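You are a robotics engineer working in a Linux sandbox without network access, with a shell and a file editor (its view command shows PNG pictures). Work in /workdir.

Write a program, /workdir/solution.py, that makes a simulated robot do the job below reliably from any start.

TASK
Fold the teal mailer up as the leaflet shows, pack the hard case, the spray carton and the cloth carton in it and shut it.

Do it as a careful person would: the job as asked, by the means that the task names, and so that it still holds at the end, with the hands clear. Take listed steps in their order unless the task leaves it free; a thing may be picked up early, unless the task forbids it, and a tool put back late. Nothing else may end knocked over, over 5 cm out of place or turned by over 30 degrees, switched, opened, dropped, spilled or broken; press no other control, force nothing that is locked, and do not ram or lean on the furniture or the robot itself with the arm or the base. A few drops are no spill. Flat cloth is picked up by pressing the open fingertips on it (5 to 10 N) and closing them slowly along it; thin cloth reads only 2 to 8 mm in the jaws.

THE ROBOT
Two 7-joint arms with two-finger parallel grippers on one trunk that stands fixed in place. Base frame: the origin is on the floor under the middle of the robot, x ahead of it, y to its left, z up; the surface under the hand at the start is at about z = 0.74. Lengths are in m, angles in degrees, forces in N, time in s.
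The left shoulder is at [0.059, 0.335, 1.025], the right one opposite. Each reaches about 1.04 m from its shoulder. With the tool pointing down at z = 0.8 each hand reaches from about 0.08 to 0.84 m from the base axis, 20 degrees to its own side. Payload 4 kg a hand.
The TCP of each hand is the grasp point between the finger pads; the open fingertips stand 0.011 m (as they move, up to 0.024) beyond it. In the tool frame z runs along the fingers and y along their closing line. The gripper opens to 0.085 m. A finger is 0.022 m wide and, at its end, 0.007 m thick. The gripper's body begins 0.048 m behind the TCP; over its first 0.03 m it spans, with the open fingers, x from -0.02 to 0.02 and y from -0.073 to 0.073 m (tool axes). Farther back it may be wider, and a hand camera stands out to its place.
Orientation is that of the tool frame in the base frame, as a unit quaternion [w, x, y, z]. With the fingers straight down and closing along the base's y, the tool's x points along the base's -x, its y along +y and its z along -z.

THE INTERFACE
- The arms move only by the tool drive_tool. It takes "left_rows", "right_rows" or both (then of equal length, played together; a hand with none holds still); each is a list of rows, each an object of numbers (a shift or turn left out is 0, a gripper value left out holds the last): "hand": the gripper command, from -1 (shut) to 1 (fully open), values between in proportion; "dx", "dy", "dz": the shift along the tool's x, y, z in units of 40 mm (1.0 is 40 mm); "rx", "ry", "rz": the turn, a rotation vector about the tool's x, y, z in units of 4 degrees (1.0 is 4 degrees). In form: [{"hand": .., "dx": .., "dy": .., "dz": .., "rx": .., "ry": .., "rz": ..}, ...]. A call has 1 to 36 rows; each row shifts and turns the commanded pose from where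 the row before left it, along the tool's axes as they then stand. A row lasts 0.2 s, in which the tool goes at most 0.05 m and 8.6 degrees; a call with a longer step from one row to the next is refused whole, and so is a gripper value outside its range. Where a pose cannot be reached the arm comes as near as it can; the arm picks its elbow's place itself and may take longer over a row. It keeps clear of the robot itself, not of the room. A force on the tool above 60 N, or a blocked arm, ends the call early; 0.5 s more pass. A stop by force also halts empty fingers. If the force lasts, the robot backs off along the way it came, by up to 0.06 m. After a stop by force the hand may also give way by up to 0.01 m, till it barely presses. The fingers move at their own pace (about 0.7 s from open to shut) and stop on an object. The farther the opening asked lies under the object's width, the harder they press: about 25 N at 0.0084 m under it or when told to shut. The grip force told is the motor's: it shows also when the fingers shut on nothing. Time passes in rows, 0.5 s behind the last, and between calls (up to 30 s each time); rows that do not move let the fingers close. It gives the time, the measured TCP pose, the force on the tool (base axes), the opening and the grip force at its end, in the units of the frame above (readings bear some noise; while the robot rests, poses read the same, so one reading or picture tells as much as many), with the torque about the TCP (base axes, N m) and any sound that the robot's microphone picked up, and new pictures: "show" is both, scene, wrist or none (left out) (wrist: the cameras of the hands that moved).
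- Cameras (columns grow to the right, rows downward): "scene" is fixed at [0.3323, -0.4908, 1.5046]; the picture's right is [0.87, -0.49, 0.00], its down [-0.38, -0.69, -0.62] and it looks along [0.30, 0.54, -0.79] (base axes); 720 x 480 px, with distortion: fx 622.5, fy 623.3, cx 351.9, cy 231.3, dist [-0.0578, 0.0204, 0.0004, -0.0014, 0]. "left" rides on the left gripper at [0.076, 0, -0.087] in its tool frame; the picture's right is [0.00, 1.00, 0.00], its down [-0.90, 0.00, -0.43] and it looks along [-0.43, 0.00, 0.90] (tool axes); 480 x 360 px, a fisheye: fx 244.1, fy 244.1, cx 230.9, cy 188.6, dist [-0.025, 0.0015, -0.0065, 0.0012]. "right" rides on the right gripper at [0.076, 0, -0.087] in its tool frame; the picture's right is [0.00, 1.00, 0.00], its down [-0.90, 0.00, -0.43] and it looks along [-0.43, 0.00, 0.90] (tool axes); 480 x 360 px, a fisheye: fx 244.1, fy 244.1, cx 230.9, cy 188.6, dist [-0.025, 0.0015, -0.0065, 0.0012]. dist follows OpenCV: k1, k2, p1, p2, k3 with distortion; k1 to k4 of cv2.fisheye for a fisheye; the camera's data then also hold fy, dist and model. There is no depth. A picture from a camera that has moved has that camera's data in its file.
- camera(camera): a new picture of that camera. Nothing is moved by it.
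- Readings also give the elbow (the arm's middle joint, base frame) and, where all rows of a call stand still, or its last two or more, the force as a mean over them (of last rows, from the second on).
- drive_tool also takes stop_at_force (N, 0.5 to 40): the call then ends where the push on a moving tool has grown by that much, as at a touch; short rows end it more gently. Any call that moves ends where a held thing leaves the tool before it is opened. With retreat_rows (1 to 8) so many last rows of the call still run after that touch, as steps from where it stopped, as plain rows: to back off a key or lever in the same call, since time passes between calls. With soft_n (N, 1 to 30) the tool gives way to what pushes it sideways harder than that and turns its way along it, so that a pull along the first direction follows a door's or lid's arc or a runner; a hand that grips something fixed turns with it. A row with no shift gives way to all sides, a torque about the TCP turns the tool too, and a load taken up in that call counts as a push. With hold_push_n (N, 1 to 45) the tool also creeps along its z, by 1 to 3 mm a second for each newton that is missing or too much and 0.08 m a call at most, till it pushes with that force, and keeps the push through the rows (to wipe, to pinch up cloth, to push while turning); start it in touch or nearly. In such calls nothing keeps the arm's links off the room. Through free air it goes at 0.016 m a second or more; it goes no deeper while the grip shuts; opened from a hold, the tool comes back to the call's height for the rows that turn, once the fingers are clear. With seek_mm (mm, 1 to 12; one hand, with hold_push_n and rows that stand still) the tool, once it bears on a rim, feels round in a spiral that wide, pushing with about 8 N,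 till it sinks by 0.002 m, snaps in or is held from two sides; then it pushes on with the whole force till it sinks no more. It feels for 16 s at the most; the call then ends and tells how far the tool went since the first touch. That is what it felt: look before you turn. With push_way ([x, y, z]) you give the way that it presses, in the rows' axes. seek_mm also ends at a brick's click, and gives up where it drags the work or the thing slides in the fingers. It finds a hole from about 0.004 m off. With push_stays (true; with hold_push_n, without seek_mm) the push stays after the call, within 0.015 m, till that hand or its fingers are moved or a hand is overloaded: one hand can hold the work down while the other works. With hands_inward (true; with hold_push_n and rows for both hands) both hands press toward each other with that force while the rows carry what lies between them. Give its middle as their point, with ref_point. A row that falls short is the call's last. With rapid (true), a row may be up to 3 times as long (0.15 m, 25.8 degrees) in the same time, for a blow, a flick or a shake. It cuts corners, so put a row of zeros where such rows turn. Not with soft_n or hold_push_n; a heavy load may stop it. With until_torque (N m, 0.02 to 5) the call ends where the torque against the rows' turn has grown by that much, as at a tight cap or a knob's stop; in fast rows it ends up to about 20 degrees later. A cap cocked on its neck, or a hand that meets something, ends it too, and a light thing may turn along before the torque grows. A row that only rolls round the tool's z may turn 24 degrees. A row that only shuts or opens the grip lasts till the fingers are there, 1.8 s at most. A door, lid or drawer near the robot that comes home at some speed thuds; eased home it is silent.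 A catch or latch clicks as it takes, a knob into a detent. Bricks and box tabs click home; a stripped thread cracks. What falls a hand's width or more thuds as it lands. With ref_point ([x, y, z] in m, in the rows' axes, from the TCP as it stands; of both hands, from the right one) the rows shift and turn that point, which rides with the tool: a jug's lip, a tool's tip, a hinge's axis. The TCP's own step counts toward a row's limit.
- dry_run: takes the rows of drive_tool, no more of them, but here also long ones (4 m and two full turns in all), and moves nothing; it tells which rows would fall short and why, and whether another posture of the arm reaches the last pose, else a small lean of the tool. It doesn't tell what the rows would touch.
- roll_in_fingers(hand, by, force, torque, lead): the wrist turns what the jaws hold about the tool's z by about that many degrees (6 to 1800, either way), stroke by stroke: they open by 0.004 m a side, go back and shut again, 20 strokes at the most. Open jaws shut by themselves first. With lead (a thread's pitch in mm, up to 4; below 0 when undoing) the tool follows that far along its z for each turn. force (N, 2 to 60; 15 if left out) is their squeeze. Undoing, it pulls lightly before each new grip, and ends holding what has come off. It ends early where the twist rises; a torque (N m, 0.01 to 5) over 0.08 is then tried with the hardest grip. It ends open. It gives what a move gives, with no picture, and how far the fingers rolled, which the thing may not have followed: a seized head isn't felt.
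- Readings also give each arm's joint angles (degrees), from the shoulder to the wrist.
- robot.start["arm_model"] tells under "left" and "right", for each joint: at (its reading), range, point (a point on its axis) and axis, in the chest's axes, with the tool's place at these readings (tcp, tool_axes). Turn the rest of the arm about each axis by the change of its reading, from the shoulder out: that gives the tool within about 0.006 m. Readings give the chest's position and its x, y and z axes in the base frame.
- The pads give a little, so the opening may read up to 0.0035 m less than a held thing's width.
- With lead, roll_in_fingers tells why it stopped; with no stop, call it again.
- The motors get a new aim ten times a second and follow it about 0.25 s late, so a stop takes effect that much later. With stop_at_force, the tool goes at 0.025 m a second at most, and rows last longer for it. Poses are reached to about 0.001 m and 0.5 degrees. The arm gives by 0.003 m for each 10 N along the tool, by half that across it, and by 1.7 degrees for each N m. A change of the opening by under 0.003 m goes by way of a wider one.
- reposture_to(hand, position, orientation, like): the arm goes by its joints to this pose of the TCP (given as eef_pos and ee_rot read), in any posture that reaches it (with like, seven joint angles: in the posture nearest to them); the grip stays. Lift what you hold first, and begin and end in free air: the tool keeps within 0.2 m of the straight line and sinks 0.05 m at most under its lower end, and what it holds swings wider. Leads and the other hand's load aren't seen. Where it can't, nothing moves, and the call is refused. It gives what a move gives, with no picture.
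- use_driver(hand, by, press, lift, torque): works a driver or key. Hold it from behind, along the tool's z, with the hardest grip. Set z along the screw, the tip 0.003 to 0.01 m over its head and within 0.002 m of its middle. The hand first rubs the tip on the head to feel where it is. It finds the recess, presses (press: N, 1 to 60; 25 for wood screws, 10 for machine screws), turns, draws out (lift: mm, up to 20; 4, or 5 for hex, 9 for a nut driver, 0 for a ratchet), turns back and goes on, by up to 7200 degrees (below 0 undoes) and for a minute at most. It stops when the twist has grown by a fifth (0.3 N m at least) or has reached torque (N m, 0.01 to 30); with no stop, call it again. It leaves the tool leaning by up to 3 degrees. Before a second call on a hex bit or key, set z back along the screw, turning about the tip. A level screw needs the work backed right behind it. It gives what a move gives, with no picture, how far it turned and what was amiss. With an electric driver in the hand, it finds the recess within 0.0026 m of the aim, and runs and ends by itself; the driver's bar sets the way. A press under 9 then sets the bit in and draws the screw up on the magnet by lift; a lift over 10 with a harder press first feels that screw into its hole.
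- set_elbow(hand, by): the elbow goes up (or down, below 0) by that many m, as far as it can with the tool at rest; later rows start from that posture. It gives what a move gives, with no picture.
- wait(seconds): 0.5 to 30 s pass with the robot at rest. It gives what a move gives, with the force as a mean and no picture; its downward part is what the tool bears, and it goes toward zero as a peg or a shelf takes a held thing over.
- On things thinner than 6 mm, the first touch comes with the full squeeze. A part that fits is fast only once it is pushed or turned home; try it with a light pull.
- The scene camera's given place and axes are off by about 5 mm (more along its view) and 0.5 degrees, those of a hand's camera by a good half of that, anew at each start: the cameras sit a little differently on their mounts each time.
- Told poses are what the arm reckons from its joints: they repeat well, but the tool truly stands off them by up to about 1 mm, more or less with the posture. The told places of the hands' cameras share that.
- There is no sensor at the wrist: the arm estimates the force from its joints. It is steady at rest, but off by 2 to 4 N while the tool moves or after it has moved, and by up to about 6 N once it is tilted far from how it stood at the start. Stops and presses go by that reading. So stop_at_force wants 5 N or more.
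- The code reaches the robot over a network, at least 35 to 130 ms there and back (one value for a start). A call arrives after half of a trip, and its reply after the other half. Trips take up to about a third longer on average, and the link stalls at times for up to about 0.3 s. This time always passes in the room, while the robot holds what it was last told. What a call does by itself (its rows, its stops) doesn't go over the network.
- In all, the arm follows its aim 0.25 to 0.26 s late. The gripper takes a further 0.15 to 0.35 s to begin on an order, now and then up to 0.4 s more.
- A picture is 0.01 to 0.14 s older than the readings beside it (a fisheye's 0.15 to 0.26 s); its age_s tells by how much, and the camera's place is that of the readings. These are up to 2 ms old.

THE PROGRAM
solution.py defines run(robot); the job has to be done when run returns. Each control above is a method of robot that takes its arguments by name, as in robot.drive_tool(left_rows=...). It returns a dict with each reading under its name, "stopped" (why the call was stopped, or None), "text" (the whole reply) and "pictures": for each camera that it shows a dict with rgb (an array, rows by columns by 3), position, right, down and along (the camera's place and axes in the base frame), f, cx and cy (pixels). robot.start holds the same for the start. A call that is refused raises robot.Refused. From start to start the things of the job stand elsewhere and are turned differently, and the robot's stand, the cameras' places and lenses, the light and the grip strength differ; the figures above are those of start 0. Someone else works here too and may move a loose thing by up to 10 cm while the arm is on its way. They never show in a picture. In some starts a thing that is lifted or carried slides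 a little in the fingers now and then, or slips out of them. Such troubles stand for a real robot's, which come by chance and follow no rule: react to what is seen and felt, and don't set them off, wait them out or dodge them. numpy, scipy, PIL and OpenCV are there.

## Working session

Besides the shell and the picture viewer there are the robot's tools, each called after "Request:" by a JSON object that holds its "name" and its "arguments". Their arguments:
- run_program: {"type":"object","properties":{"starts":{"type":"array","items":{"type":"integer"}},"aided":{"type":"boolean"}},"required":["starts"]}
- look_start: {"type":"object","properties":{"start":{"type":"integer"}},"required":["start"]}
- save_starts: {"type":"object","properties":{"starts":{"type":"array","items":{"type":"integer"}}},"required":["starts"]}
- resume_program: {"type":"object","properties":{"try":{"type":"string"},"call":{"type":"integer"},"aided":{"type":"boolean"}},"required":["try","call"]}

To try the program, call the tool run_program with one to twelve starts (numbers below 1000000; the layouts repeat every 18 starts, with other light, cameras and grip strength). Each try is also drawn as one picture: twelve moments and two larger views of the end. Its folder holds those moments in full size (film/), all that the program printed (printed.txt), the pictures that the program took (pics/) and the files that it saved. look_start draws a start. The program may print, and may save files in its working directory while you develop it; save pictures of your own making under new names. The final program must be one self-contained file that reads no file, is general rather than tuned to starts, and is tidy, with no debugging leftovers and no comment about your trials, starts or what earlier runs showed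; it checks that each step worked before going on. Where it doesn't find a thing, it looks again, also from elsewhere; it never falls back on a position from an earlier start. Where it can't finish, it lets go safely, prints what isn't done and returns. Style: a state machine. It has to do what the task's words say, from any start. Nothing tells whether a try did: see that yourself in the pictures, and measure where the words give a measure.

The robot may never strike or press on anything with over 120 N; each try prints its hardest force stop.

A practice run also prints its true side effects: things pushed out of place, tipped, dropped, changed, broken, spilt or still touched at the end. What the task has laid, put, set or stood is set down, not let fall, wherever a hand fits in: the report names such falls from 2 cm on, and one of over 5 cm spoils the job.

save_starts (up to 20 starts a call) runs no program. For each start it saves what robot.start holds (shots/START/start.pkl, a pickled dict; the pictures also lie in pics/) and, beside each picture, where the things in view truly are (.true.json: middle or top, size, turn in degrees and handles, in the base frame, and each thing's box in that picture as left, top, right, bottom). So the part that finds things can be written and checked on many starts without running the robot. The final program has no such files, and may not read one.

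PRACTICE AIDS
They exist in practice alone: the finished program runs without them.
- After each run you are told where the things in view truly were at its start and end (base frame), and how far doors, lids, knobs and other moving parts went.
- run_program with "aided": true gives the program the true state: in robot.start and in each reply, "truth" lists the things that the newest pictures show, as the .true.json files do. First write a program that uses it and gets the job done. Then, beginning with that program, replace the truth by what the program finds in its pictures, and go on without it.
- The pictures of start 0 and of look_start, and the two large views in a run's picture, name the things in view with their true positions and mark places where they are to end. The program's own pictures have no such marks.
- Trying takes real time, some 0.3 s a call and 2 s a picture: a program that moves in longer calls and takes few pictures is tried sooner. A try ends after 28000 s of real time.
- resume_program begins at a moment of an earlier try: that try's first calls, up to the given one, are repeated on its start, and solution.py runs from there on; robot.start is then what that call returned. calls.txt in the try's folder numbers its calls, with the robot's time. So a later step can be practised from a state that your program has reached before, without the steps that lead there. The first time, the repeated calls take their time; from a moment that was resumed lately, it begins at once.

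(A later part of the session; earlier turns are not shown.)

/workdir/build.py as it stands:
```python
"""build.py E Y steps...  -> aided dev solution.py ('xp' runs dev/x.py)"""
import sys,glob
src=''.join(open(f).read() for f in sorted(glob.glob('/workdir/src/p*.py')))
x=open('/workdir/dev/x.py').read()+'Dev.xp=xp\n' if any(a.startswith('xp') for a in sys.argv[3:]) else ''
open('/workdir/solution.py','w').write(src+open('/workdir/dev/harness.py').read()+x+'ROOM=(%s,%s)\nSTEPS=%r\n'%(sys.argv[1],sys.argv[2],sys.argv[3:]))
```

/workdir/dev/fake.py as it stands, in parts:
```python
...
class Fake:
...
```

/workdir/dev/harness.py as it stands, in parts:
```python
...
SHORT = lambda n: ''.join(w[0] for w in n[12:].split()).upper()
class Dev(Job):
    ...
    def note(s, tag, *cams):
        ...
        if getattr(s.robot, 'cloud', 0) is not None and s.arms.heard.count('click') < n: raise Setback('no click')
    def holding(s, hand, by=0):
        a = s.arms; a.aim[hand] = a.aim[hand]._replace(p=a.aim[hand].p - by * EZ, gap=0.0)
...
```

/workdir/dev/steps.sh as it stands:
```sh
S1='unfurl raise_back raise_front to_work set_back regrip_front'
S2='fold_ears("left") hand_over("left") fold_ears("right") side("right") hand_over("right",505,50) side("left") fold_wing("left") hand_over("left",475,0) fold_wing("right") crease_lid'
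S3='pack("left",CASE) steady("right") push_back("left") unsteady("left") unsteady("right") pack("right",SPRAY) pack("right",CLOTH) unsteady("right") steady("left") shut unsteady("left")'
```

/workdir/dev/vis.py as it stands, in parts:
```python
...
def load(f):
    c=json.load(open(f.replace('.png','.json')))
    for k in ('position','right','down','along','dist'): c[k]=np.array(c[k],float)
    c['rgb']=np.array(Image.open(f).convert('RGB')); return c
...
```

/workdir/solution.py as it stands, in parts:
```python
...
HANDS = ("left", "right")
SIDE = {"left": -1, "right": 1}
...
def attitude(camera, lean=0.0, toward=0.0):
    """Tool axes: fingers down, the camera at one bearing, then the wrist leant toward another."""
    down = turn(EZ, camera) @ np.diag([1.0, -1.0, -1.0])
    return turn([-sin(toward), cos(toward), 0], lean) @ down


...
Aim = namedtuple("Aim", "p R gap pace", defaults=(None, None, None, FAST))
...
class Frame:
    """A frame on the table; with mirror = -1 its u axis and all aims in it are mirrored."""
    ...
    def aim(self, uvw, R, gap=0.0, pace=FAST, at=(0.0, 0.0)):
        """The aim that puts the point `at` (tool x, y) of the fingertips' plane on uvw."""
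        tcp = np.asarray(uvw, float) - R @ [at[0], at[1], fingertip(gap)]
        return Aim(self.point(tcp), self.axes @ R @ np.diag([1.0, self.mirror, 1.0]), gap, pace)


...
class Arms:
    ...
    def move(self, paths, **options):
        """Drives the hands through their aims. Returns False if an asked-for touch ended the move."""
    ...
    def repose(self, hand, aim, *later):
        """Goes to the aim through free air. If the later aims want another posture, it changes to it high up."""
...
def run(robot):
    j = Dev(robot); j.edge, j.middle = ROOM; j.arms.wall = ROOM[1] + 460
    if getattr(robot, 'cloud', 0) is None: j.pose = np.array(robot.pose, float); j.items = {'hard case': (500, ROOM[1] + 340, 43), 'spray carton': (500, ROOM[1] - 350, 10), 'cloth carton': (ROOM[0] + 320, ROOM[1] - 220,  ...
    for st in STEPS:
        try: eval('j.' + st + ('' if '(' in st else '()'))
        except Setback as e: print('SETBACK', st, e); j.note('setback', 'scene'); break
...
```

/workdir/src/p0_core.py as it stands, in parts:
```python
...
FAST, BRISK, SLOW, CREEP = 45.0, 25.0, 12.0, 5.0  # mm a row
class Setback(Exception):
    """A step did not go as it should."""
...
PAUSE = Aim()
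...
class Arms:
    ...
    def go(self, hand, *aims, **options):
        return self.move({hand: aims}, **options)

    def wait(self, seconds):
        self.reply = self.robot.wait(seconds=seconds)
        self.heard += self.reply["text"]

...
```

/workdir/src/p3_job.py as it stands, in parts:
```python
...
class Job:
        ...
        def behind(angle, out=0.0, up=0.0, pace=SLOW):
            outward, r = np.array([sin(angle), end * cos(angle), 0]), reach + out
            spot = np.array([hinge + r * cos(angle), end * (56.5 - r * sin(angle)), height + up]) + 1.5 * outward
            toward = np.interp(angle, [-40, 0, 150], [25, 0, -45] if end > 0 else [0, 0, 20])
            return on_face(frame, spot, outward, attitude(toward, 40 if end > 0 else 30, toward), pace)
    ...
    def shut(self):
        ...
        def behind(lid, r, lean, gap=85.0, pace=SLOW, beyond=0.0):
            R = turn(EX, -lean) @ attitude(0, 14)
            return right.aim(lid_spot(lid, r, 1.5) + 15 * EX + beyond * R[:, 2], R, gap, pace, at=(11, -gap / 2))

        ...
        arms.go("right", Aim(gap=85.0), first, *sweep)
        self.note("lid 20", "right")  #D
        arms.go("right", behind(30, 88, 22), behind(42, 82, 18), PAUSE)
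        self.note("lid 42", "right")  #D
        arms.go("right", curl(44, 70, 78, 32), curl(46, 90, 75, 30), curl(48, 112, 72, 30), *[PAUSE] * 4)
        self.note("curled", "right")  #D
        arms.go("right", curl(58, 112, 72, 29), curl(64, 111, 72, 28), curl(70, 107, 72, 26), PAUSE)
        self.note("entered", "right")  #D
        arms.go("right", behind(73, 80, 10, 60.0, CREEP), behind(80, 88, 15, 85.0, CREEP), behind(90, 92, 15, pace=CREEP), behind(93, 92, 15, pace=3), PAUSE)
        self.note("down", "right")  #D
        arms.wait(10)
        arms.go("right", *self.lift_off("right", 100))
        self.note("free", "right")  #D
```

View /workdir/start0/pics/000_scene.png

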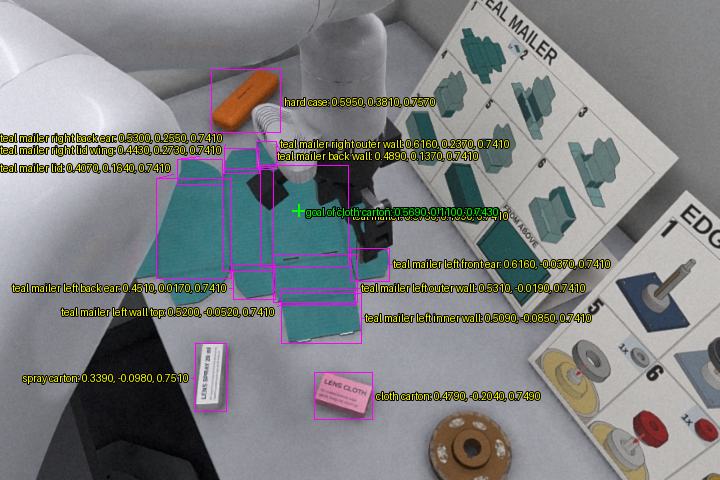

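```bash
cd /workdir && cat dev/mont.py dev/vis.py dev/ov.py dev/x.py; ls pics | head -30; python3 dev/mont.py /tmp/m.png 3 1 runs/047_start6/pics/{351,353,355,357,359,363}_right.png; tail -40 runs/047_start6/calls.txt | cut -c1-150
```

```text
import sys
from PIL import Image, ImageDraw
out,cols,scale=sys.argv[1],int(sys.argv[2]),float(sys.argv[3]); fs=sys.argv[4:]
ims=[Image.open(f).convert('RGB') for f in fs]
w,h=int(ims[0].width*scale),int(ims[0].height*scale)
W=Image.new('RGB',(w*cols,h*((len(ims)+cols-1)//cols)))
for i,(im,f) in enumerate(zip(ims,fs)):
    im=im.resize((w,h),Image.LANCZOS); ImageDraw.Draw(im).text((3,3),f.split('/')[-1],fill=(255,255,0)); W.paste(im,(w*(i%cols),h*(i//cols)))
W.save(out)
import numpy as np, cv2, json
from PIL import Image
def load(f):
    c=json.load(open(f.replace('.png','.json')))
    for k in ('position','right','down','along','dist'): c[k]=np.array(c[k],float)
    c['rgb']=np.array(Image.open(f).convert('RGB')); return c
def project(c,P):
    d=np.asarray(P)-c['position']; x,y,z=d@c['right'],d@c['down'],d@c['along']; k=c['dist']
    if c['model']=='fisheye':
        r=np.hypot(x,y)+1e-12; t=np.arctan2(r,z); td=t*(1+k[0]*t**2+k[1]*t**4+k[2]*t**6+k[3]*t**8); a,b=x/r*td,y/r*td
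    else:
        x,y=x/z,y/z; r2=x*x+y*y; s=1+k[0]*r2+k[1]*r2**2+k[4]*r2**3
        a=x*s+2*k[2]*x*y+k[3]*(r2+2*x*x); b=y*s+k[2]*(r2+2*y*y)+2*k[3]*x*y
    return np.stack([c['f']*a+c['cx'],c['fy']*b+c['cy']],-1)
def rectify(c,o,U,V,ur,vr,res=0.0005,grid=0.02):
    u=np.arange(ur[0],ur[1],res); v=np.arange(vr[1],vr[0],-res)
    P=np.asarray(o)+u[None,:,None]*np.asarray(U)+v[:,None,None]*np.asarray(V)
    px=project(c,P).astype(np.float32); im=cv2.remap(c['rgb'],px[...,0],px[...,1],cv2.INTER_CUBIC)
    if grid:
        ov=im.copy()
        for a in np.arange(np.ceil(ur[0]/grid),ur[1]/grid):
            x=int(round((a*grid-ur[0])/res)); cv2.line(ov,(x,0),(x,len(v)),(255,0,0),1); cv2.putText(im,'%d'%round(a*grid*1000),(x-10,10),0,0.35,(255,255,0));cv2.putText(ov,'%d'%round(a*grid*1000),(x-10,10),0,0.35,(255,255,0))
        for a in np.arange(np.ceil(vr[0]/grid),vr[1]/grid):
            y=int(round((vr[1]-a*grid)/res)); cv2.line(ov,(0,y),(len(u),y),(255,0,0),1); cv2.putText(im,'%d'%round(a*grid*1000),(0,y),0,0.35,(255,255,0));cv2.putText(ov,'%d'%round(a*grid*1000),(0,y),0,0.35,(255,255,0))
        im=cv2.addWeighted(im,0.7,ov,0.3,0)
    return im
import sys; sys.path[:0]=['/workdir','/workdir/dev']
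from solution import *
from vis import load, project
from PIL import Image
N={''.join(w[0] for w in n.split()).upper():n for n in PANELS}
def draw(f,pose,folds,sc=2):
    c=load(f); im=cv2.resize(c['rgb'],None,fx=sc,fy=sc,interpolation=cv2.INTER_CUBIC)
    pl=panel_places(pose,{N[k]:v for k,v in folds.items()})
    for n,p in PANELS.items():
        o=np.c_[np.array(p.outline,float),np.zeros(len(p.outline))]; R,t=pl[n]
        for a,b in zip(o,np.roll(o,-1,0)):
            px=project(c,(np.linspace(a,b,20)@R.T+t)/1000)
            cv2.polylines(im,[((px+.5)*sc-.5).round().astype(np.int32)],False,(255,255,0),1)
    return im
def xp(j):
    arms=j.arms; hand='right'; frame=j.frame(hand); astride=partial(j.astride,hand)
    def n(t): j.note(t+' ff%.0f g%.1f'%(arms.reply['right_finger_force'],arms.measured(hand).gap),hand,'left')
    R = turn(EY, 20) @ attitude(90, 33, -90)
    def at_rim(angle, off=0.0): return frame.aim(side_spot(angle) + R @ [0, off, 16], R, 60.0, BRISK, at=(0, -43))
    def over(angle):
        spot = [103.2 - 52 * sin(angle), 0, 64.5 + 52 * cos(angle) + 1.5 * sin(angle)]
        return frame.aim(spot, R, 60.0, SLOW, at=(-11, -30 - 9 * cos(angle)))
    roll = [at_rim(33, 5), *map(at_rim, span(33, 80, 7))]
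    arms.repose(hand, offset(roll[0], 50 * EZ), *roll, over(90), astride(10,10))
    arms.go(hand,*roll); n('up')
    arms.go(hand,*map(over,(0,12,24,36,48,60))); n('o60')
    arms.go(hand,over(75)); n('o75')
    arms.go(hand,over(90)); n('o90')
    arms.go(hand,astride(52,55,15)); n('a52')
    arms.go(hand,astride(46,42,8)); n('a46')
    arms.go(hand,astride(38,36,4)); n('a38')
    arms.go(hand,astride(32,22),astride(32,12)); n('a32')
    arms.go(hand,astride(22,12),astride(16,12),*[astride(11,12)._replace(gap=g) for g in np.arange(13,5,-1.)],PAUSE); n('sq')
    arms.go(hand, Aim(gap=32.0), j.astride(hand,32,36,pace=SLOW), j.astride(hand,32,74,pace=BRISK), j.frame(hand).aim((190, -40, 130), attitude(90, 10, -90), 32.0)); n('free')
a.png
all0.png
all1.png
b.png
leaf.png
m.png
275 620.2 s drive_tool
276 621.4 s drive_tool
277 626.4 s drive_tool
278 626.5 s camera
279 628.6 s drive_tool
280 628.7 s camera
281 628.8 s camera
282 629.0 s camera
283 629.1 s camera
284 630.7 s drive_tool
285 632.9 s drive_tool
286 636.6 s drive_tool
287 637.7 s drive_tool
288 639.0 s drive_tool
289 647.0 s drive_tool
290 648.0 s drive_tool
291 648.1 s camera
292 650.3 s drive_tool
293 650.5 s camera
294 650.6 s camera
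295 653.4 s drive_tool
296 654.5 s drive_tool
297 657.1 s drive_tool
298 660.2 s drive_tool
299 665.4 s drive_tool
300 665.5 s camera
301 667.0 s drive_tool
302 667.1 s camera
303 670.1 s drive_tool
304 670.2 s camera
305 673.4 s drive_tool
306 673.5 s camera
307 677.3 s drive_tool
308 677.5 s camera
309 688.1 s wait
310 689.7 s drive_tool
311 689.8 s camera
312 692.0 s drive_tool
313 692.1 s camera
314 692.2 s camera
```

View /tmp/m.png

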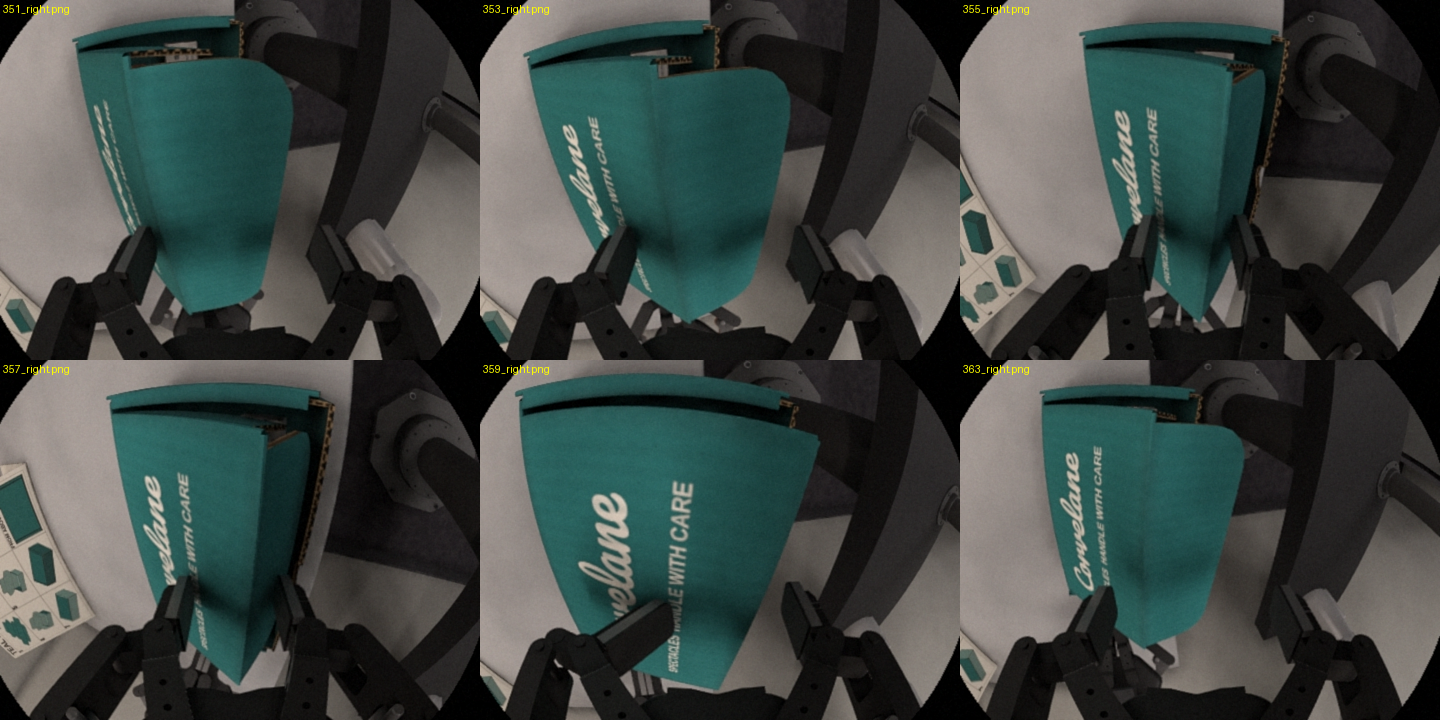

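View /workdir/pics/leaf.png

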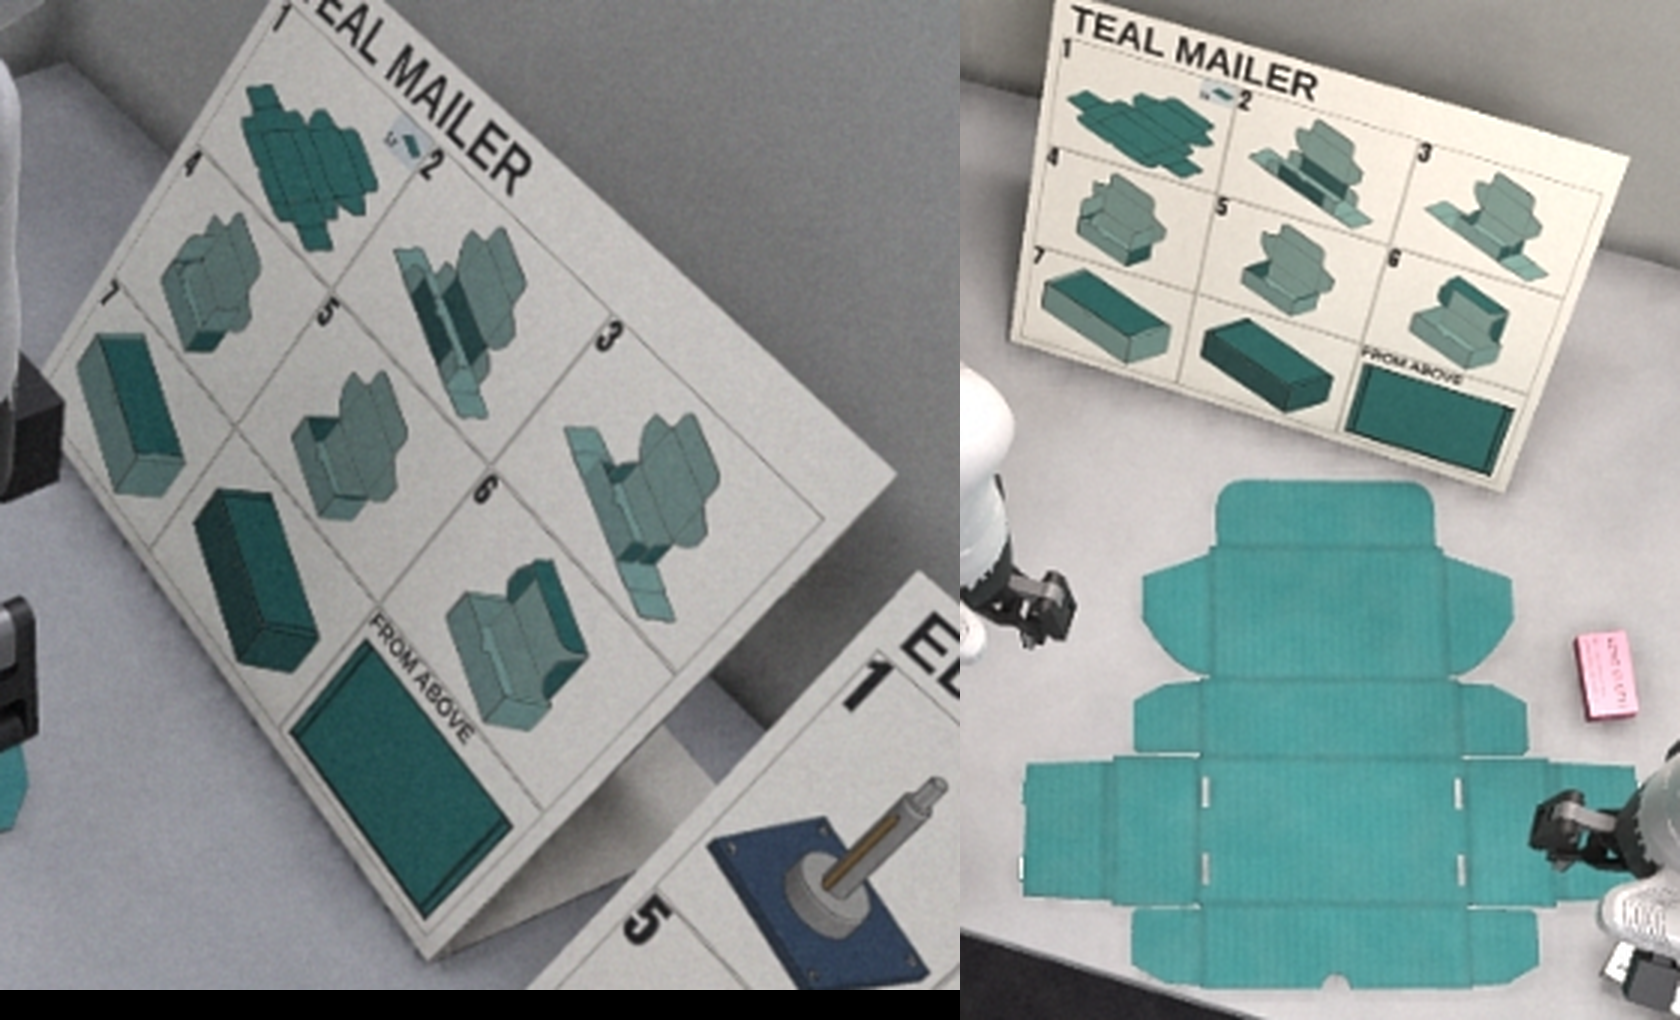

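```bash
cd /workdir && python3 - <<'E'
import json
for t in json.load(open('shots/6/pics/000_scene.true.json')) if isinstance(json.load(open('shots/6/pics/000_scene.true.json')),list) else json.load(open('shots/6/pics/000_scene.true.json')).items():
    print(str(t)[:330])
E
cat runs/045_start6/calls.txt | sed -n '140,250p' | awk '{printf "%s:%s:%s  ", $1,$2,substr($4,1,3)}'
```

```text
('time_s', 0.0)
('things', [{'name': 'teal mailer', 'centre': [0.55, -0.012, 0.741], 'size': [0.206, 0.113, 0.003], 'yaw': -74.0, 'tilt': 0, 'foot_top_z': [0.74, 0.743], 'box': [369, 252, 461, 302]}, {'name': 'hard case', 'centre': [0.498, 0.383, 0.757], 'size': [0.155, 0.052, 0.034], 'yaw': 43.0, 'tilt': 0, 'foot_top_z': [0.74, 0.774], 'box': 
140:316.1:dri  141:319.6:cam  142:319.7:cam  143:319.9:cam  144:325.3:dri  145:325.4:cam  146:325.5:cam  147:326.8:dri  148:341.9:rep  149:343.5:dri  150:346.2:dri  151:346.3:cam  152:346.4:cam  153:350.6:dri  154:350.8:cam  155:355.1:dri  156:355.2:cam  157:358.4:dri  158:360.2:dri  159:360.4:cam  160:362.5:dri  161:362.6:cam  162:365.7:dri  163:367.8:dri  164:367.9:cam  165:370.0:dri  166:370.1:cam  167:373.1:dri  168:373.3:cam  169:374.5:dri  170:383.0:rep  171:384.5:dri  172:387.7:dri  173:390.7:dri  174:392.9:dri  175:393.9:dri  176:394.0:cam  177:394.1:cam  178:395.8:dri  179:402.3:rep  180:403.6:dri  181:405.2:dri  182:407.2:dri  183:408.2:dri  184:410.2:dri  185:417.2:dri  186:417.3:cam  187:417.4:cam  188:422.5:dri  189:422.6:cam  190:422.7:cam  191:424.8:dri  192:429.8:rep  193:432.6:dri  194:437.2:dri  195:437.3:cam  196:437.4:cam  197:441.7:dri  198:441.8:cam  199:446.5:dri  200:446.6:cam  201:450.0:dri  202:450.1:cam  203:451.4:dri  204:461.8:rep  205:463.3:dri  206:470.5:dri  207:479.2:wai  208:479.3:cam  209:479.4:cam  210:483.4:dri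  211:483.5:cam  212:483.6:cam  213:485.4:dri  214:488.6:rep  215:490.0:dri  216:493.2:dri  217:497.0:dri  218:499.0:dri  219:500.0:dri  220:500.1:cam  221:500.3:cam  222:501.7:dri  223:510.6:rep  224:511.8:dri  225:518.9:dri  226:527.6:wai  227:527.7:cam  228:527.8:cam  229:532.4:dri  230:532.5:cam  231:532.6:cam  232:533.7:dri  233:541.6:rep  234:543.0:dri  235:546.0:dri  236:546.1:cam  237:550.8:dri  238:550.9:cam  239:551.0:cam  240:554.6:dri  241:554.8:cam  242:554.9:cam  243:559.2:dri  244:559.3:cam  245:559.4:cam  
```

```bash
cd /workdir && python3 - <<'E'
s=open('src/p3_job.py').read()
s=s.replace('''behind(73, 80, 10, 60.0, CREEP), behind(80, 88, 15, 85.0, CREEP), behind(90, 92, 15, pace=CREEP), behind(93, 92, 15, pace=3), PAUSE)
''','''behind(74, 76, 0, 60.0, CREEP), behind(80, 80, 0, 70.0, CREEP), PAUSE)
        self.note("lid 80", "right")  #D
        arms.go("right", behind(90, 84, -8, 70.0, CREEP), behind(94, 84, -8, 70.0, 3), PAUSE)
''')
s=s.replace('''        self.note("free", "right")  #D''','''        self.note("free", "right")  #D
        arms.wait(20)  #D
        self.note("later", "right", "scene")  #D''')
open('src/p3_job.py','w').write(s)
s=open('dev/harness.py').read()
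s=s.replace("    def holding(","""    def expect(s, **k):
        if getattr(s.robot, 'cloud', 0) is None: return
        f = {SHORT('teal mailer ' + n): v for n, v in s.folds.items()}
        if any(abs(f.get(n, v) - v) > 7 for n, v in k.items()): raise Setback('unexpected %s' % f)
    def holding(""")
open('dev/harness.py','w').write(s)
E
cat dev/dry.py; . dev/steps.sh; python3 build.py 400 40 look 'expect(LIW=98,RIW=97)' $S3 look
```

```text
import sys; sys.path[:0]=['/workdir','/workdir/dev']
import solution as S, fake
for E,Y,st in ((250,0,1),(400,0,6),(350,100,9))[:int(sys.argv[1])]:
    print('== E',E,Y); S.ROOM=(E,Y+40); r=fake.Fake(st,500+Y,quiet=len(sys.argv)>2); r.pose=(E+77,Y+40,-90); r.room=(E,Y); S.run(r); print('t',round(r.t))
```

Request:
{"name": "resume_program", "arguments": {"try": "045", "call": 245, "aided": true}}

```text
refused: try: one of 037_start6, 038_start6, 039_start6, 040_start6, 041_start6, 042_start6, 043_start6, 044_start6, 045_start6, 046_start6, 047_start6, 048_start6
```

```bash
cd /workdir; tail -3 solution.py | cut -c1-400; ls runs | tail -2
```

```text
        except Setback as e: print('SETBACK', st, e); j.note('setback', 'scene'); break
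ROOM=(400,40)
STEPS=['look', 'expect(LIW=98,RIW=97)', 'pack("left",CASE)', 'steady("right")', 'push_back("left")', 'unsteady("left")', 'unsteady("right")', 'pack("right",SPRAY)', 'pack("right",CLOTH)', 'unsteady("right")', 'steady("left")', 'shut', 'unsteady("left")', 'look']
047_start6
048_start6
```

Request:
{"name": "resume_program", "arguments": {"try": "045_start6", "call": 245, "aided": true}}

```text
start 6: the program ran to its end; ended at 719 s after 75 calls; force stops 0; side effects: none; picture: runs/049_start6/film.png
truly, at the start (base frame, m): teal mailer middle [0.55, -0.012, 0.741], turned -74.0 degrees; hard case middle [0.498, 0.383, 0.757], turned 43.0 degrees; teal mailer inside top [0.554, -0.01, 0.743], turned -74.0 degrees; spray carton middle [0.504, -0.275, 0.751], turned 76.0 degrees; cloth carton middle [0.727, -0.183, 0.749], turned -158.0 degrees; teal mailer left inner wall middle [0.492, 0.184, 0.741], turned to 0.0 degrees (shut 90.0, open 0.0); teal mailer left wall top middle [0.502, 0.151, 0.741], turned to 0.0 degrees (shut 90.0, open 0.0); teal mailer left back ear middle [0.598, 0.133, 0.741], turned to 0.0 degrees (shut 90.0, open 0.0); teal mailer left outer wall middle [0.512, 0.118, 0.741], turned to -0.0 degrees (shut 90.0, open 0.0); teal mailer left lid wing middle [0.685, 0.148, 0.741], turned to 0.0 degrees (shut 90.0, open 0.0); teal mailer right front ear middle [0.502, -0.156, 0.741], turned to -0.0 degrees (shut 90.0, open 0.0); teal mailer right wall top middle [0.598, -0.175, 0.741], turned to 0.0 degrees (shut 90.0, open 0.0); teal mailer right outer wall middle [0.588, -0.141, 0.741], turned to -0.0 degrees (shut 90.0, open 0.0); teal mailer right inner wall middle [0.608, -0.207, 0.741], turned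 to 0.0 degrees (shut 90.0, open 0.0); teal mailer front wall middle [0.466, -0.036, 0.741], turned to 0.0 degrees (shut 90.0, open 0.0); teal mailer left front ear middle [0.431, 0.084, 0.741], turned to -0.0 degrees (shut 90.0, open 0.0)
truly, at the end (base frame, m): teal mailer middle [0.475, -0.019, 0.741], turned -92.0 degrees; teal mailer lid middle [0.475, -0.019, 0.802], turned to 90.9 degrees (shut 90.0, open 0.0); teal mailer front wall middle [0.415, -0.016, 0.773], turned to 83.3 degrees (shut 90.0, open 0.0); teal mailer tuck flap middle [0.421, -0.017, 0.772], turned to 88.5 degrees (shut 90.0, open 0.0); teal mailer right wall top middle [0.471, -0.119, 0.805], turned to 82.5 degrees (shut 90.0, open 0.0); teal mailer left wall top middle [0.479, 0.081, 0.805], turned to 81.6 degrees (shut 90.0, open 0.0); teal mailer right lid wing middle [0.472, -0.107, 0.779], turned to 98.9 degrees (shut 90.0, open 0.0); teal mailer right front ear middle [0.436, -0.117, 0.774], turned to 89.8 degrees (shut 90.0, open 0.0); teal mailer right inner wall middle [0.471, -0.115, 0.774], turned to 96.8 degrees (shut 90.0, open 0.0); teal mailer left front ear middle [0.444, 0.082, 0.774], turned to 89.9 degrees (shut 90.0, open 0.0); teal mailer right outer wall middle [0.471, -0.122, 0.773], turned to 89.6 degrees (shut 90.0, open 0.0); teal mailer back wall middle [0.531, -0.021, 0.773], turned to 91.2 degrees (shut 90.0, open 0.0); teal mailer left inner wall middle [0.479, 0.077, 0.775], turned to 97.7 degrees (shut 90.0, open 0.0); teal mailer left outer wall middle [0.479, 0.085, 0.773], turned to 89.6 degrees (shut 90.0, open 0.0); worn wheel middle [0.678, -0.345, 0.754], turned -50.0 degrees
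truly, parts that move: teal mailer left inner wall turns from 90 (shut) to 0 (open) degrees: 0 at the start, 0 to 97.9 on the way, 97.7 at the end; teal mailer left wall top turns from 90 (shut) to 0 (open) degrees: 0 at the start, 0 to 81.6 on the way, 81.6 at the end; teal mailer left back ear turns from 90 (shut) to 0 (open) degrees: 0 at the start, 0 to 89.6 on the way, 89.5 at the end; teal mailer left outer wall turns from 90 (shut) to 0 (open) degrees: -0 at the start, -0 to 90.4 on the way, 89.6 at the end; teal mailer left lid wing turns from 90 (shut) to 0 (open) degrees: 0 at the start, 0 to 100.5 on the way, 99.8 at the end; teal mailer right front ear turns from 90 (shut) to 0 (open) degrees: -0 at the start, -0 to 89.8 on the way, 89.8 at the end; teal mailer right wall top turns from 90 (shut) to 0 (open) degrees: 0 at the start, 0 to 82.9 on the way, 82.5 at the end; teal mailer right outer wall turns from 90 (shut) to 0 (open) degrees: -0 at the start, -0 to 89.8 on the way, 89.6 at the end
look t559 M [477,-15,741] -90 0 FW89 LBE90 LFE90 LIW98 LLW100 LOW90 LWT81 L-29 RLW99 RWT83 TF63
repose left 86 True pick
gripped hard case t570 L e[0,1,0] F[-1,1,2] g52.1  
lowered hard case t578 L e[-1,0,-1] F[-1,0,-2] g52.1 M [478,-17,741] -91 0 BW84 RIW96 ROW90 
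look t580  ha[-3, 3, 20]1/0
pushed t605 R e[0,1,5] F[-1,-2,12] g0.0 RBE90 
look t607  ha[-4, 29, 20]0/0
gripped spray carton t620 R e[1,0,0] F[-1,1,1] g27.9  
lowered spray carton t628 R e[1,0,-1] F[-1,1,0] g27.9  
look t630 M [480,-17,741] -90 0  ha[-3, 29, 20]0/0 sp[37, -21, 14]1/0
gripped cloth carton t639 R e[0,0,0] F[-1,1,-1] g64.9  
lowered cloth carton t651 R e[1,0,0] F[-1,2,0] g64.9 RFE90 
look t654  ha[-3, 29, 20]0/0 sp[37, -21, 14]1/0 cl[-43, -23, 12]0/0
lid 20 t671 L e[0,0,5] F[-2,-1,10] g0.0 BW91 L23 
lid 42 t672 L e[0,0,5] F[-3,-2,11] g0.0 L39 
curled t676 L e[0,2,5] F[-2,0,1] g0.0 R e[0,0,1] F[-2,-3,6] g42.4 M [482,-18,741] -90 0 L45 TF106 
entered t679 L e[0,1,5] F[-1,0,1] g0.0 R e[0,1,1] F[-3,1,5] g43.3 L66 TF104 
lid 80 t681 L e[0,1,5] F[-1,0,0] g0.0 R e[1,3,0] F[-1,4,4] g70.8 M [476,-19,741] -92 0 FW83 L76 TF97 
down t683 L e[0,1,5] F[0,-1,0] g0.0 R e[1,2,1] F[-1,1,8] g70.8 L91 TF88 
free t695 L e[0,1,5] F[-1,-1,1] g0.0 R e[0,1,-2] F[-2,1,0] g69.9  
later t716 L e[0,1,5] F[-1,-1,1] g0.0 R e[1,2,-1] F[-1,1,0] g69.9  
look t718
```

View /workdir/runs/049_start6/film.png

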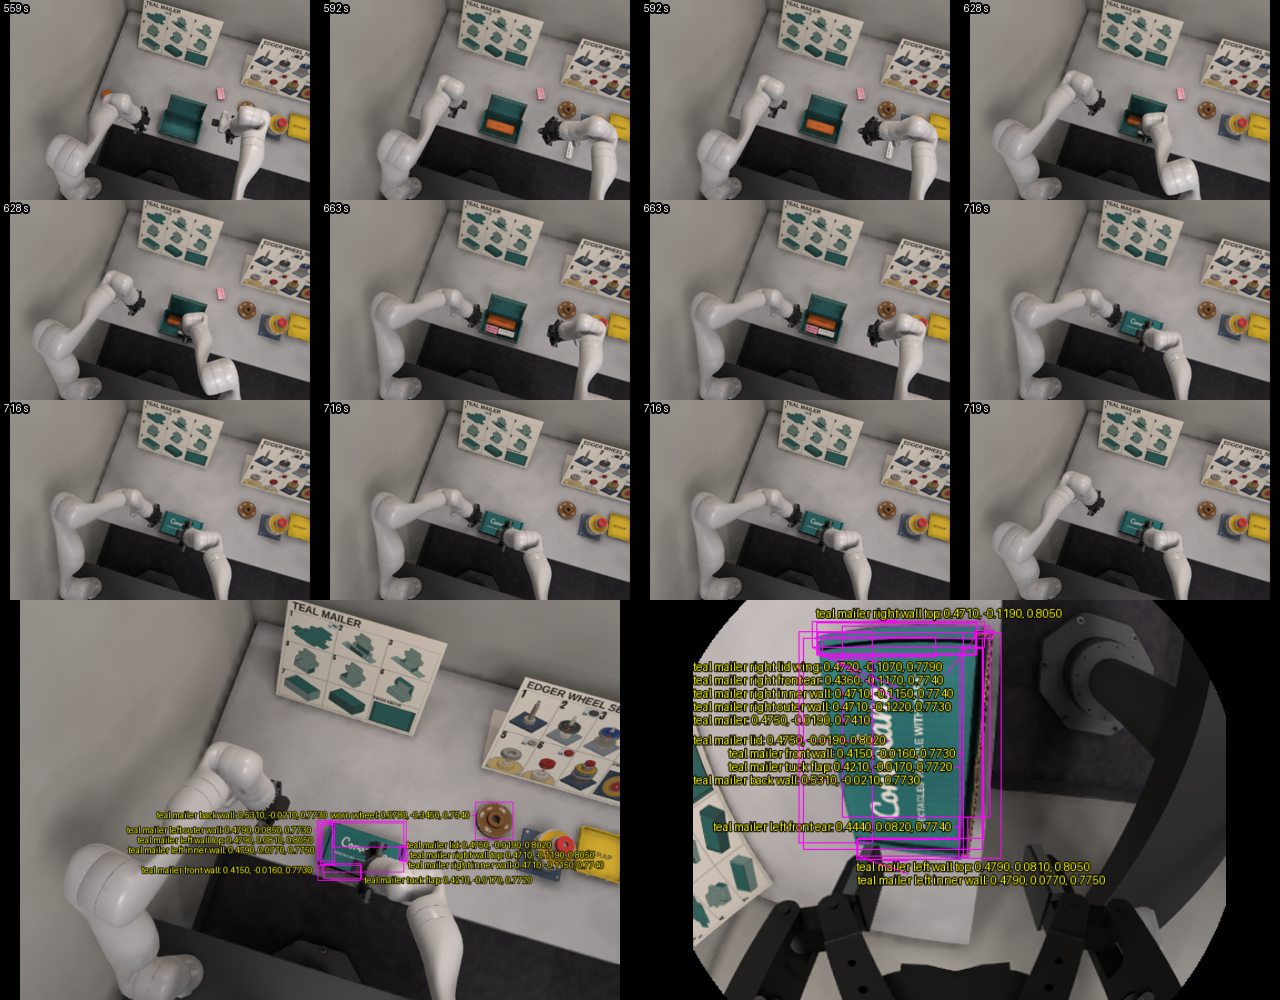

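```bash
cd /workdir && cat > dev/x.py <<'E'
def xp(j):
    arms=j.arms; out=[j.robot.start]
    arms.move({h: [Aim(gap=0.0)] for h in HANDS})
    for az,u,v,lean in ((180,230,0,0),(90,190,20,15)):
        arms.move({h:[Frame(500,50,-90,SIDE[h]).aim((u,v,320),attitude(az,lean,-90)),PAUSE,PAUSE] for h in HANDS},show='both')
        out.append(arms.reply)
    pickle.dump([dict(r) for r in out],open('survey.pkl','wb'))
E
python3 build.py 400 40 xp && python3 - <<'E'
import sys,os; sys.path[:0]=['/workdir','/workdir/dev']; os.chdir('/tmp')
import solution as S, fake
for st in range(18):
    r=fake.Fake(st,500,quiet=st>1); r.pose=(400,0,0); print(st,[round(v,2) for h in('left','right') for v in r.start[h+'_eef_pos']]); S.run(r)
E
```

```text
0 [np.float64(0.49), np.float64(0.23), np.float64(1.01), np.float64(0.53), np.float64(-0.12), np.float64(0.99)]
  1 t  0.8 xp               L814  lr   l sw 19 w  17  74  151 r sw 21 w  19  75  141 
  2 t  4.0 xp               L816  lr   l sw  9 w   6  84   77 r sw  7 w   5  85   66 
  3 t  7.2 xp               L816  lr   l sw  2 w   5  65  -16 r sw  0 w   7  67  -28 
1 [np.float64(0.47), np.float64(0.27), np.float64(1.02), np.float64(0.54), np.float64(-0.23), np.float64(0.98)]
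  1 t  0.8 xp               L814  lr   l sw  9 w   7  71  164 r sw 33 w  29  76  143 
  2 t  4.0 xp               L816  lr   l sw  3 w   2  84   81 r sw 17 w  13  86   59 
  3 t  7.2 xp               L816  lr   l sw  0 w   2  64  -13 r sw  6 w  12  68  -33 
2 [np.float64(0.55), np.float64(0.33), np.float64(1.01), np.float64(0.52), np.float64(-0.25), np.float64(0.99)]
  2 t  4.0 xp               L816  lr   l sw-39 w -28  91 -248 r sw 17 w  13  86   59 {'lj7': -74}
  3 t  7.2 xp               L816  lr   l sw-63 w -48  86 -326 r sw  6 w  12  68  -33 {'lj7': -152}
3 [np.float64(0.47), np.float64(0.28), np.float64(1.08), np.float64(0.53), np.float64(-0.14), np.float64(0.97)]
  1 t  0.8 xp               L814  lr   l sw 30 w  22  86  150 r sw 19 w  18  72  143 {'wall': -2}
  2 t  4.0 xp               L816  lr   l sw 19 w  14  85   70 r sw  6 w   4  85   67 {'wall': 3}
4 [np.float64(0.52), np.float64(0.16), np.float64(0.98), np.float64(0.42), np.float64(-0.19), np.float64(1.08)]
5 [np.float64(0.49), np.float64(0.23), np.float64(1.05), np.float64(0.44), np.float64(-0.14), np.float64(1.07)]
6 [np.float64(0.57), np.float64(0.27), np.float64(0.97), np.float64(0.51), np.float64(-0.19), np.float64(1.02)]
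7 [np.float64(0.48), np.float64(0.26), np.float64(1.06), np.float64(0.52), np.float64(-0.17), np.float64(1.03)]
8 [np.float64(0.43), np.float64(0.15), np.float64(1.08), np.float64(0.44), np.float64(-0.14), np.float64(1.07)]
9 [np.float64(0.5), np.float64(0.43), np.float64(1.08), np.float64(0.45), np.float64(-0.12), np.float64(1.05)]
  1 t  0.8 xp               L814  lr   l sw-28 w -21  88 -147 r sw 14 w  11  79  140 {'wall': 7}
  2 t  4.0 xp               L816  lr   l sw-48 w -34  95 -243 r sw  6 w   4  85   67 {'lj7': -68, 'wall': 20}
  3 t  7.2 xp               L816  lr   l sw-75 w -55  94 -320 r sw  0 w   6  67  -27 {'lj7': -146}
10 [np.float64(0.51), np.float64(0.2), np.float64(1.01), np.float64(0.51), np.float64(-0.2), np.float64(1.02)]
11 [np.float64(0.52), np.float64(0.35), np.float64(0.97), np.float64(0.51), np.float64(-0.19), np.float64(0.98)]
  2 t  4.0 xp               L816  lr   l sw-35 w -26  90 -251 r sw 13 w  10  86   62 {'lj7': -76}
  3 t  7.2 xp               L816  lr   l sw-57 w -44  82 -329 r sw  4 w  10  68  -31 {'lj7': -155}
12 [np.float64(0.51), np.float64(0.19), np.float64(1.03), np.float64(0.52), np.float64(-0.17), np.float64(1.04)]
13 [np.float64(0.46), np.float64(0.28), np.float64(1.06), np.float64(0.52), np.float64(-0.14), np.float64(0.98)]
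  2 t  4.0 xp               L816  lr   l sw-62 w -42 101 -235 r sw  7 w   5  85   66 {'lj7': -61}
  3 t  7.2 xp               L816  lr   l sw-89 w -62 104 -315 r sw  0 w   7  67  -28 {'lj7': -140}
14 [np.float64(0.53), np.float64(0.34), np.float64(0.98), np.float64(0.44), np.float64(-0.13), np.float64(1.08)]
  2 t  4.0 xp               L816  lr   l sw-42 w -30  92 -246 r sw  5 w   3  85   67 {'lj7': -72}
  3 t  7.2 xp               L816  lr   l sw-68 w -51  89 -324 r sw  0 w   5  67  -27 {'lj7': -149}
15 [np.float64(0.44), np.float64(0.13), np.float64(1.04), np.float64(0.52), np.float64(-0.25), np.float64(0.98)]
16 [np.float64(0.48), np.float64(0.25), np.float64(1.04), np.float64(0.45), np.float64(-0.09), np.float64(1.04)]
  1 t  0.8 xp               L814  lr   l sw 28 w  23  81  147 r sw 11 w   9  78  140 {'wall': 16}
  2 t  4.0 xp               L816  lr   l sw 16 w  12  85   72 r sw  2 w   1  85   70 {'wall': 20}
17 [np.float64(0.46), np.float64(0.3), np.float64(1.06), np.float64(0.43), np.float64(-0.16), np.float64(1.06)]
  1 t  0.8 xp               L814  lr   l sw 35 w  26  84  148 r sw 16 w  13  79  142 {'wall': -34}
  2 t  4.0 xp               L816  lr   l sw 23 w  17  86   67 r sw 11 w   8  86   63 {'wall': -26}
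```

```bash
cd /workdir && cat > dev/x.py <<'E'
def xp(j):
    arms=j.arms; out=[j.robot.start]
    arms.move({h: [Aim(gap=0.0)] for h in HANDS})
    P=[{h:Frame(500,50,-90,SIDE[h]).aim((u,v,320),attitude(az,lean,-90)) for h in HANDS} for az,u,v,lean in ((180,230,0,0),(90,190,20,15))]
    for h in HANDS: arms.repose(h,P[0][h],P[1][h])
    for p in P:
        arms.move({h:[p[h],PAUSE,PAUSE] for h in HANDS},show='both')
        out.append(arms.reply)
    pickle.dump([dict(r) for r in out],open('survey.pkl','wb'))
E
python3 build.py 400 40 xp && python3 - <<'E'
import sys,os; sys.path[:0]=['/workdir','/workdir/dev']; os.chdir('/tmp')
import solution as S, fake
for st in range(18):
    r=fake.Fake(st,500,quiet=True); r.pose=(400,0,0); print(st,end=' '); S.run(r)
E
```

```text
0 1 2 3   1 t  0.8 xp               L814  lr   l sw 30 w  22  86  150 r sw 19 w  18  72  143 {'wall': -2}
  2 t  1.6 xp               L816  l    l sw 30 w  22  86  150 r sw 19 w  18  72  143 {'wall': -2}
  3 t  6.6 xp               L816  rpl  l sw-22 w -17  86  100 r sw 19 w  18  72  143 {'wall': -2}
4 5 6 7 8 9   1 t  0.8 xp               L814  lr   l sw-28 w -21  88 -147 r sw 14 w  11  79  140 {'wall': 7}
  2 t  1.6 xp               L816  l    l sw-28 w -21  88 -147 r sw 14 w  11  79  140 {'wall': 7}
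  3 t  6.6 xp               L816  rpl  l sw  0 w   0  84   83 r sw 14 w  11  79  140 {'wall': -2}
10 11 12 13 14 15 16   1 t  0.8 xp               L814  lr   l sw 28 w  23  81  147 r sw 11 w   9  78  140 {'wall': 16}
  2 t  1.6 xp               L816  l    l sw 28 w  23  81  147 r sw 11 w   9  78  140 {'wall': 16}
  3 t  6.6 xp               L816  rpl  l sw-22 w -17  86  100 r sw 11 w   9  78  140 {'wall': 16}
17   1 t  0.8 xp               L814  lr   l sw 35 w  26  84  148 r sw 16 w  13  79  142 {'wall': -34}
  2 t  1.6 xp               L816  l    l sw 35 w  26  84  148 r sw 16 w  13  79  142 {'wall': -34}
  3 t  6.6 xp               L816  rpl  l sw-30 w -22  88  105 r sw 16 w  13  79  142 {'wall': -34}
```

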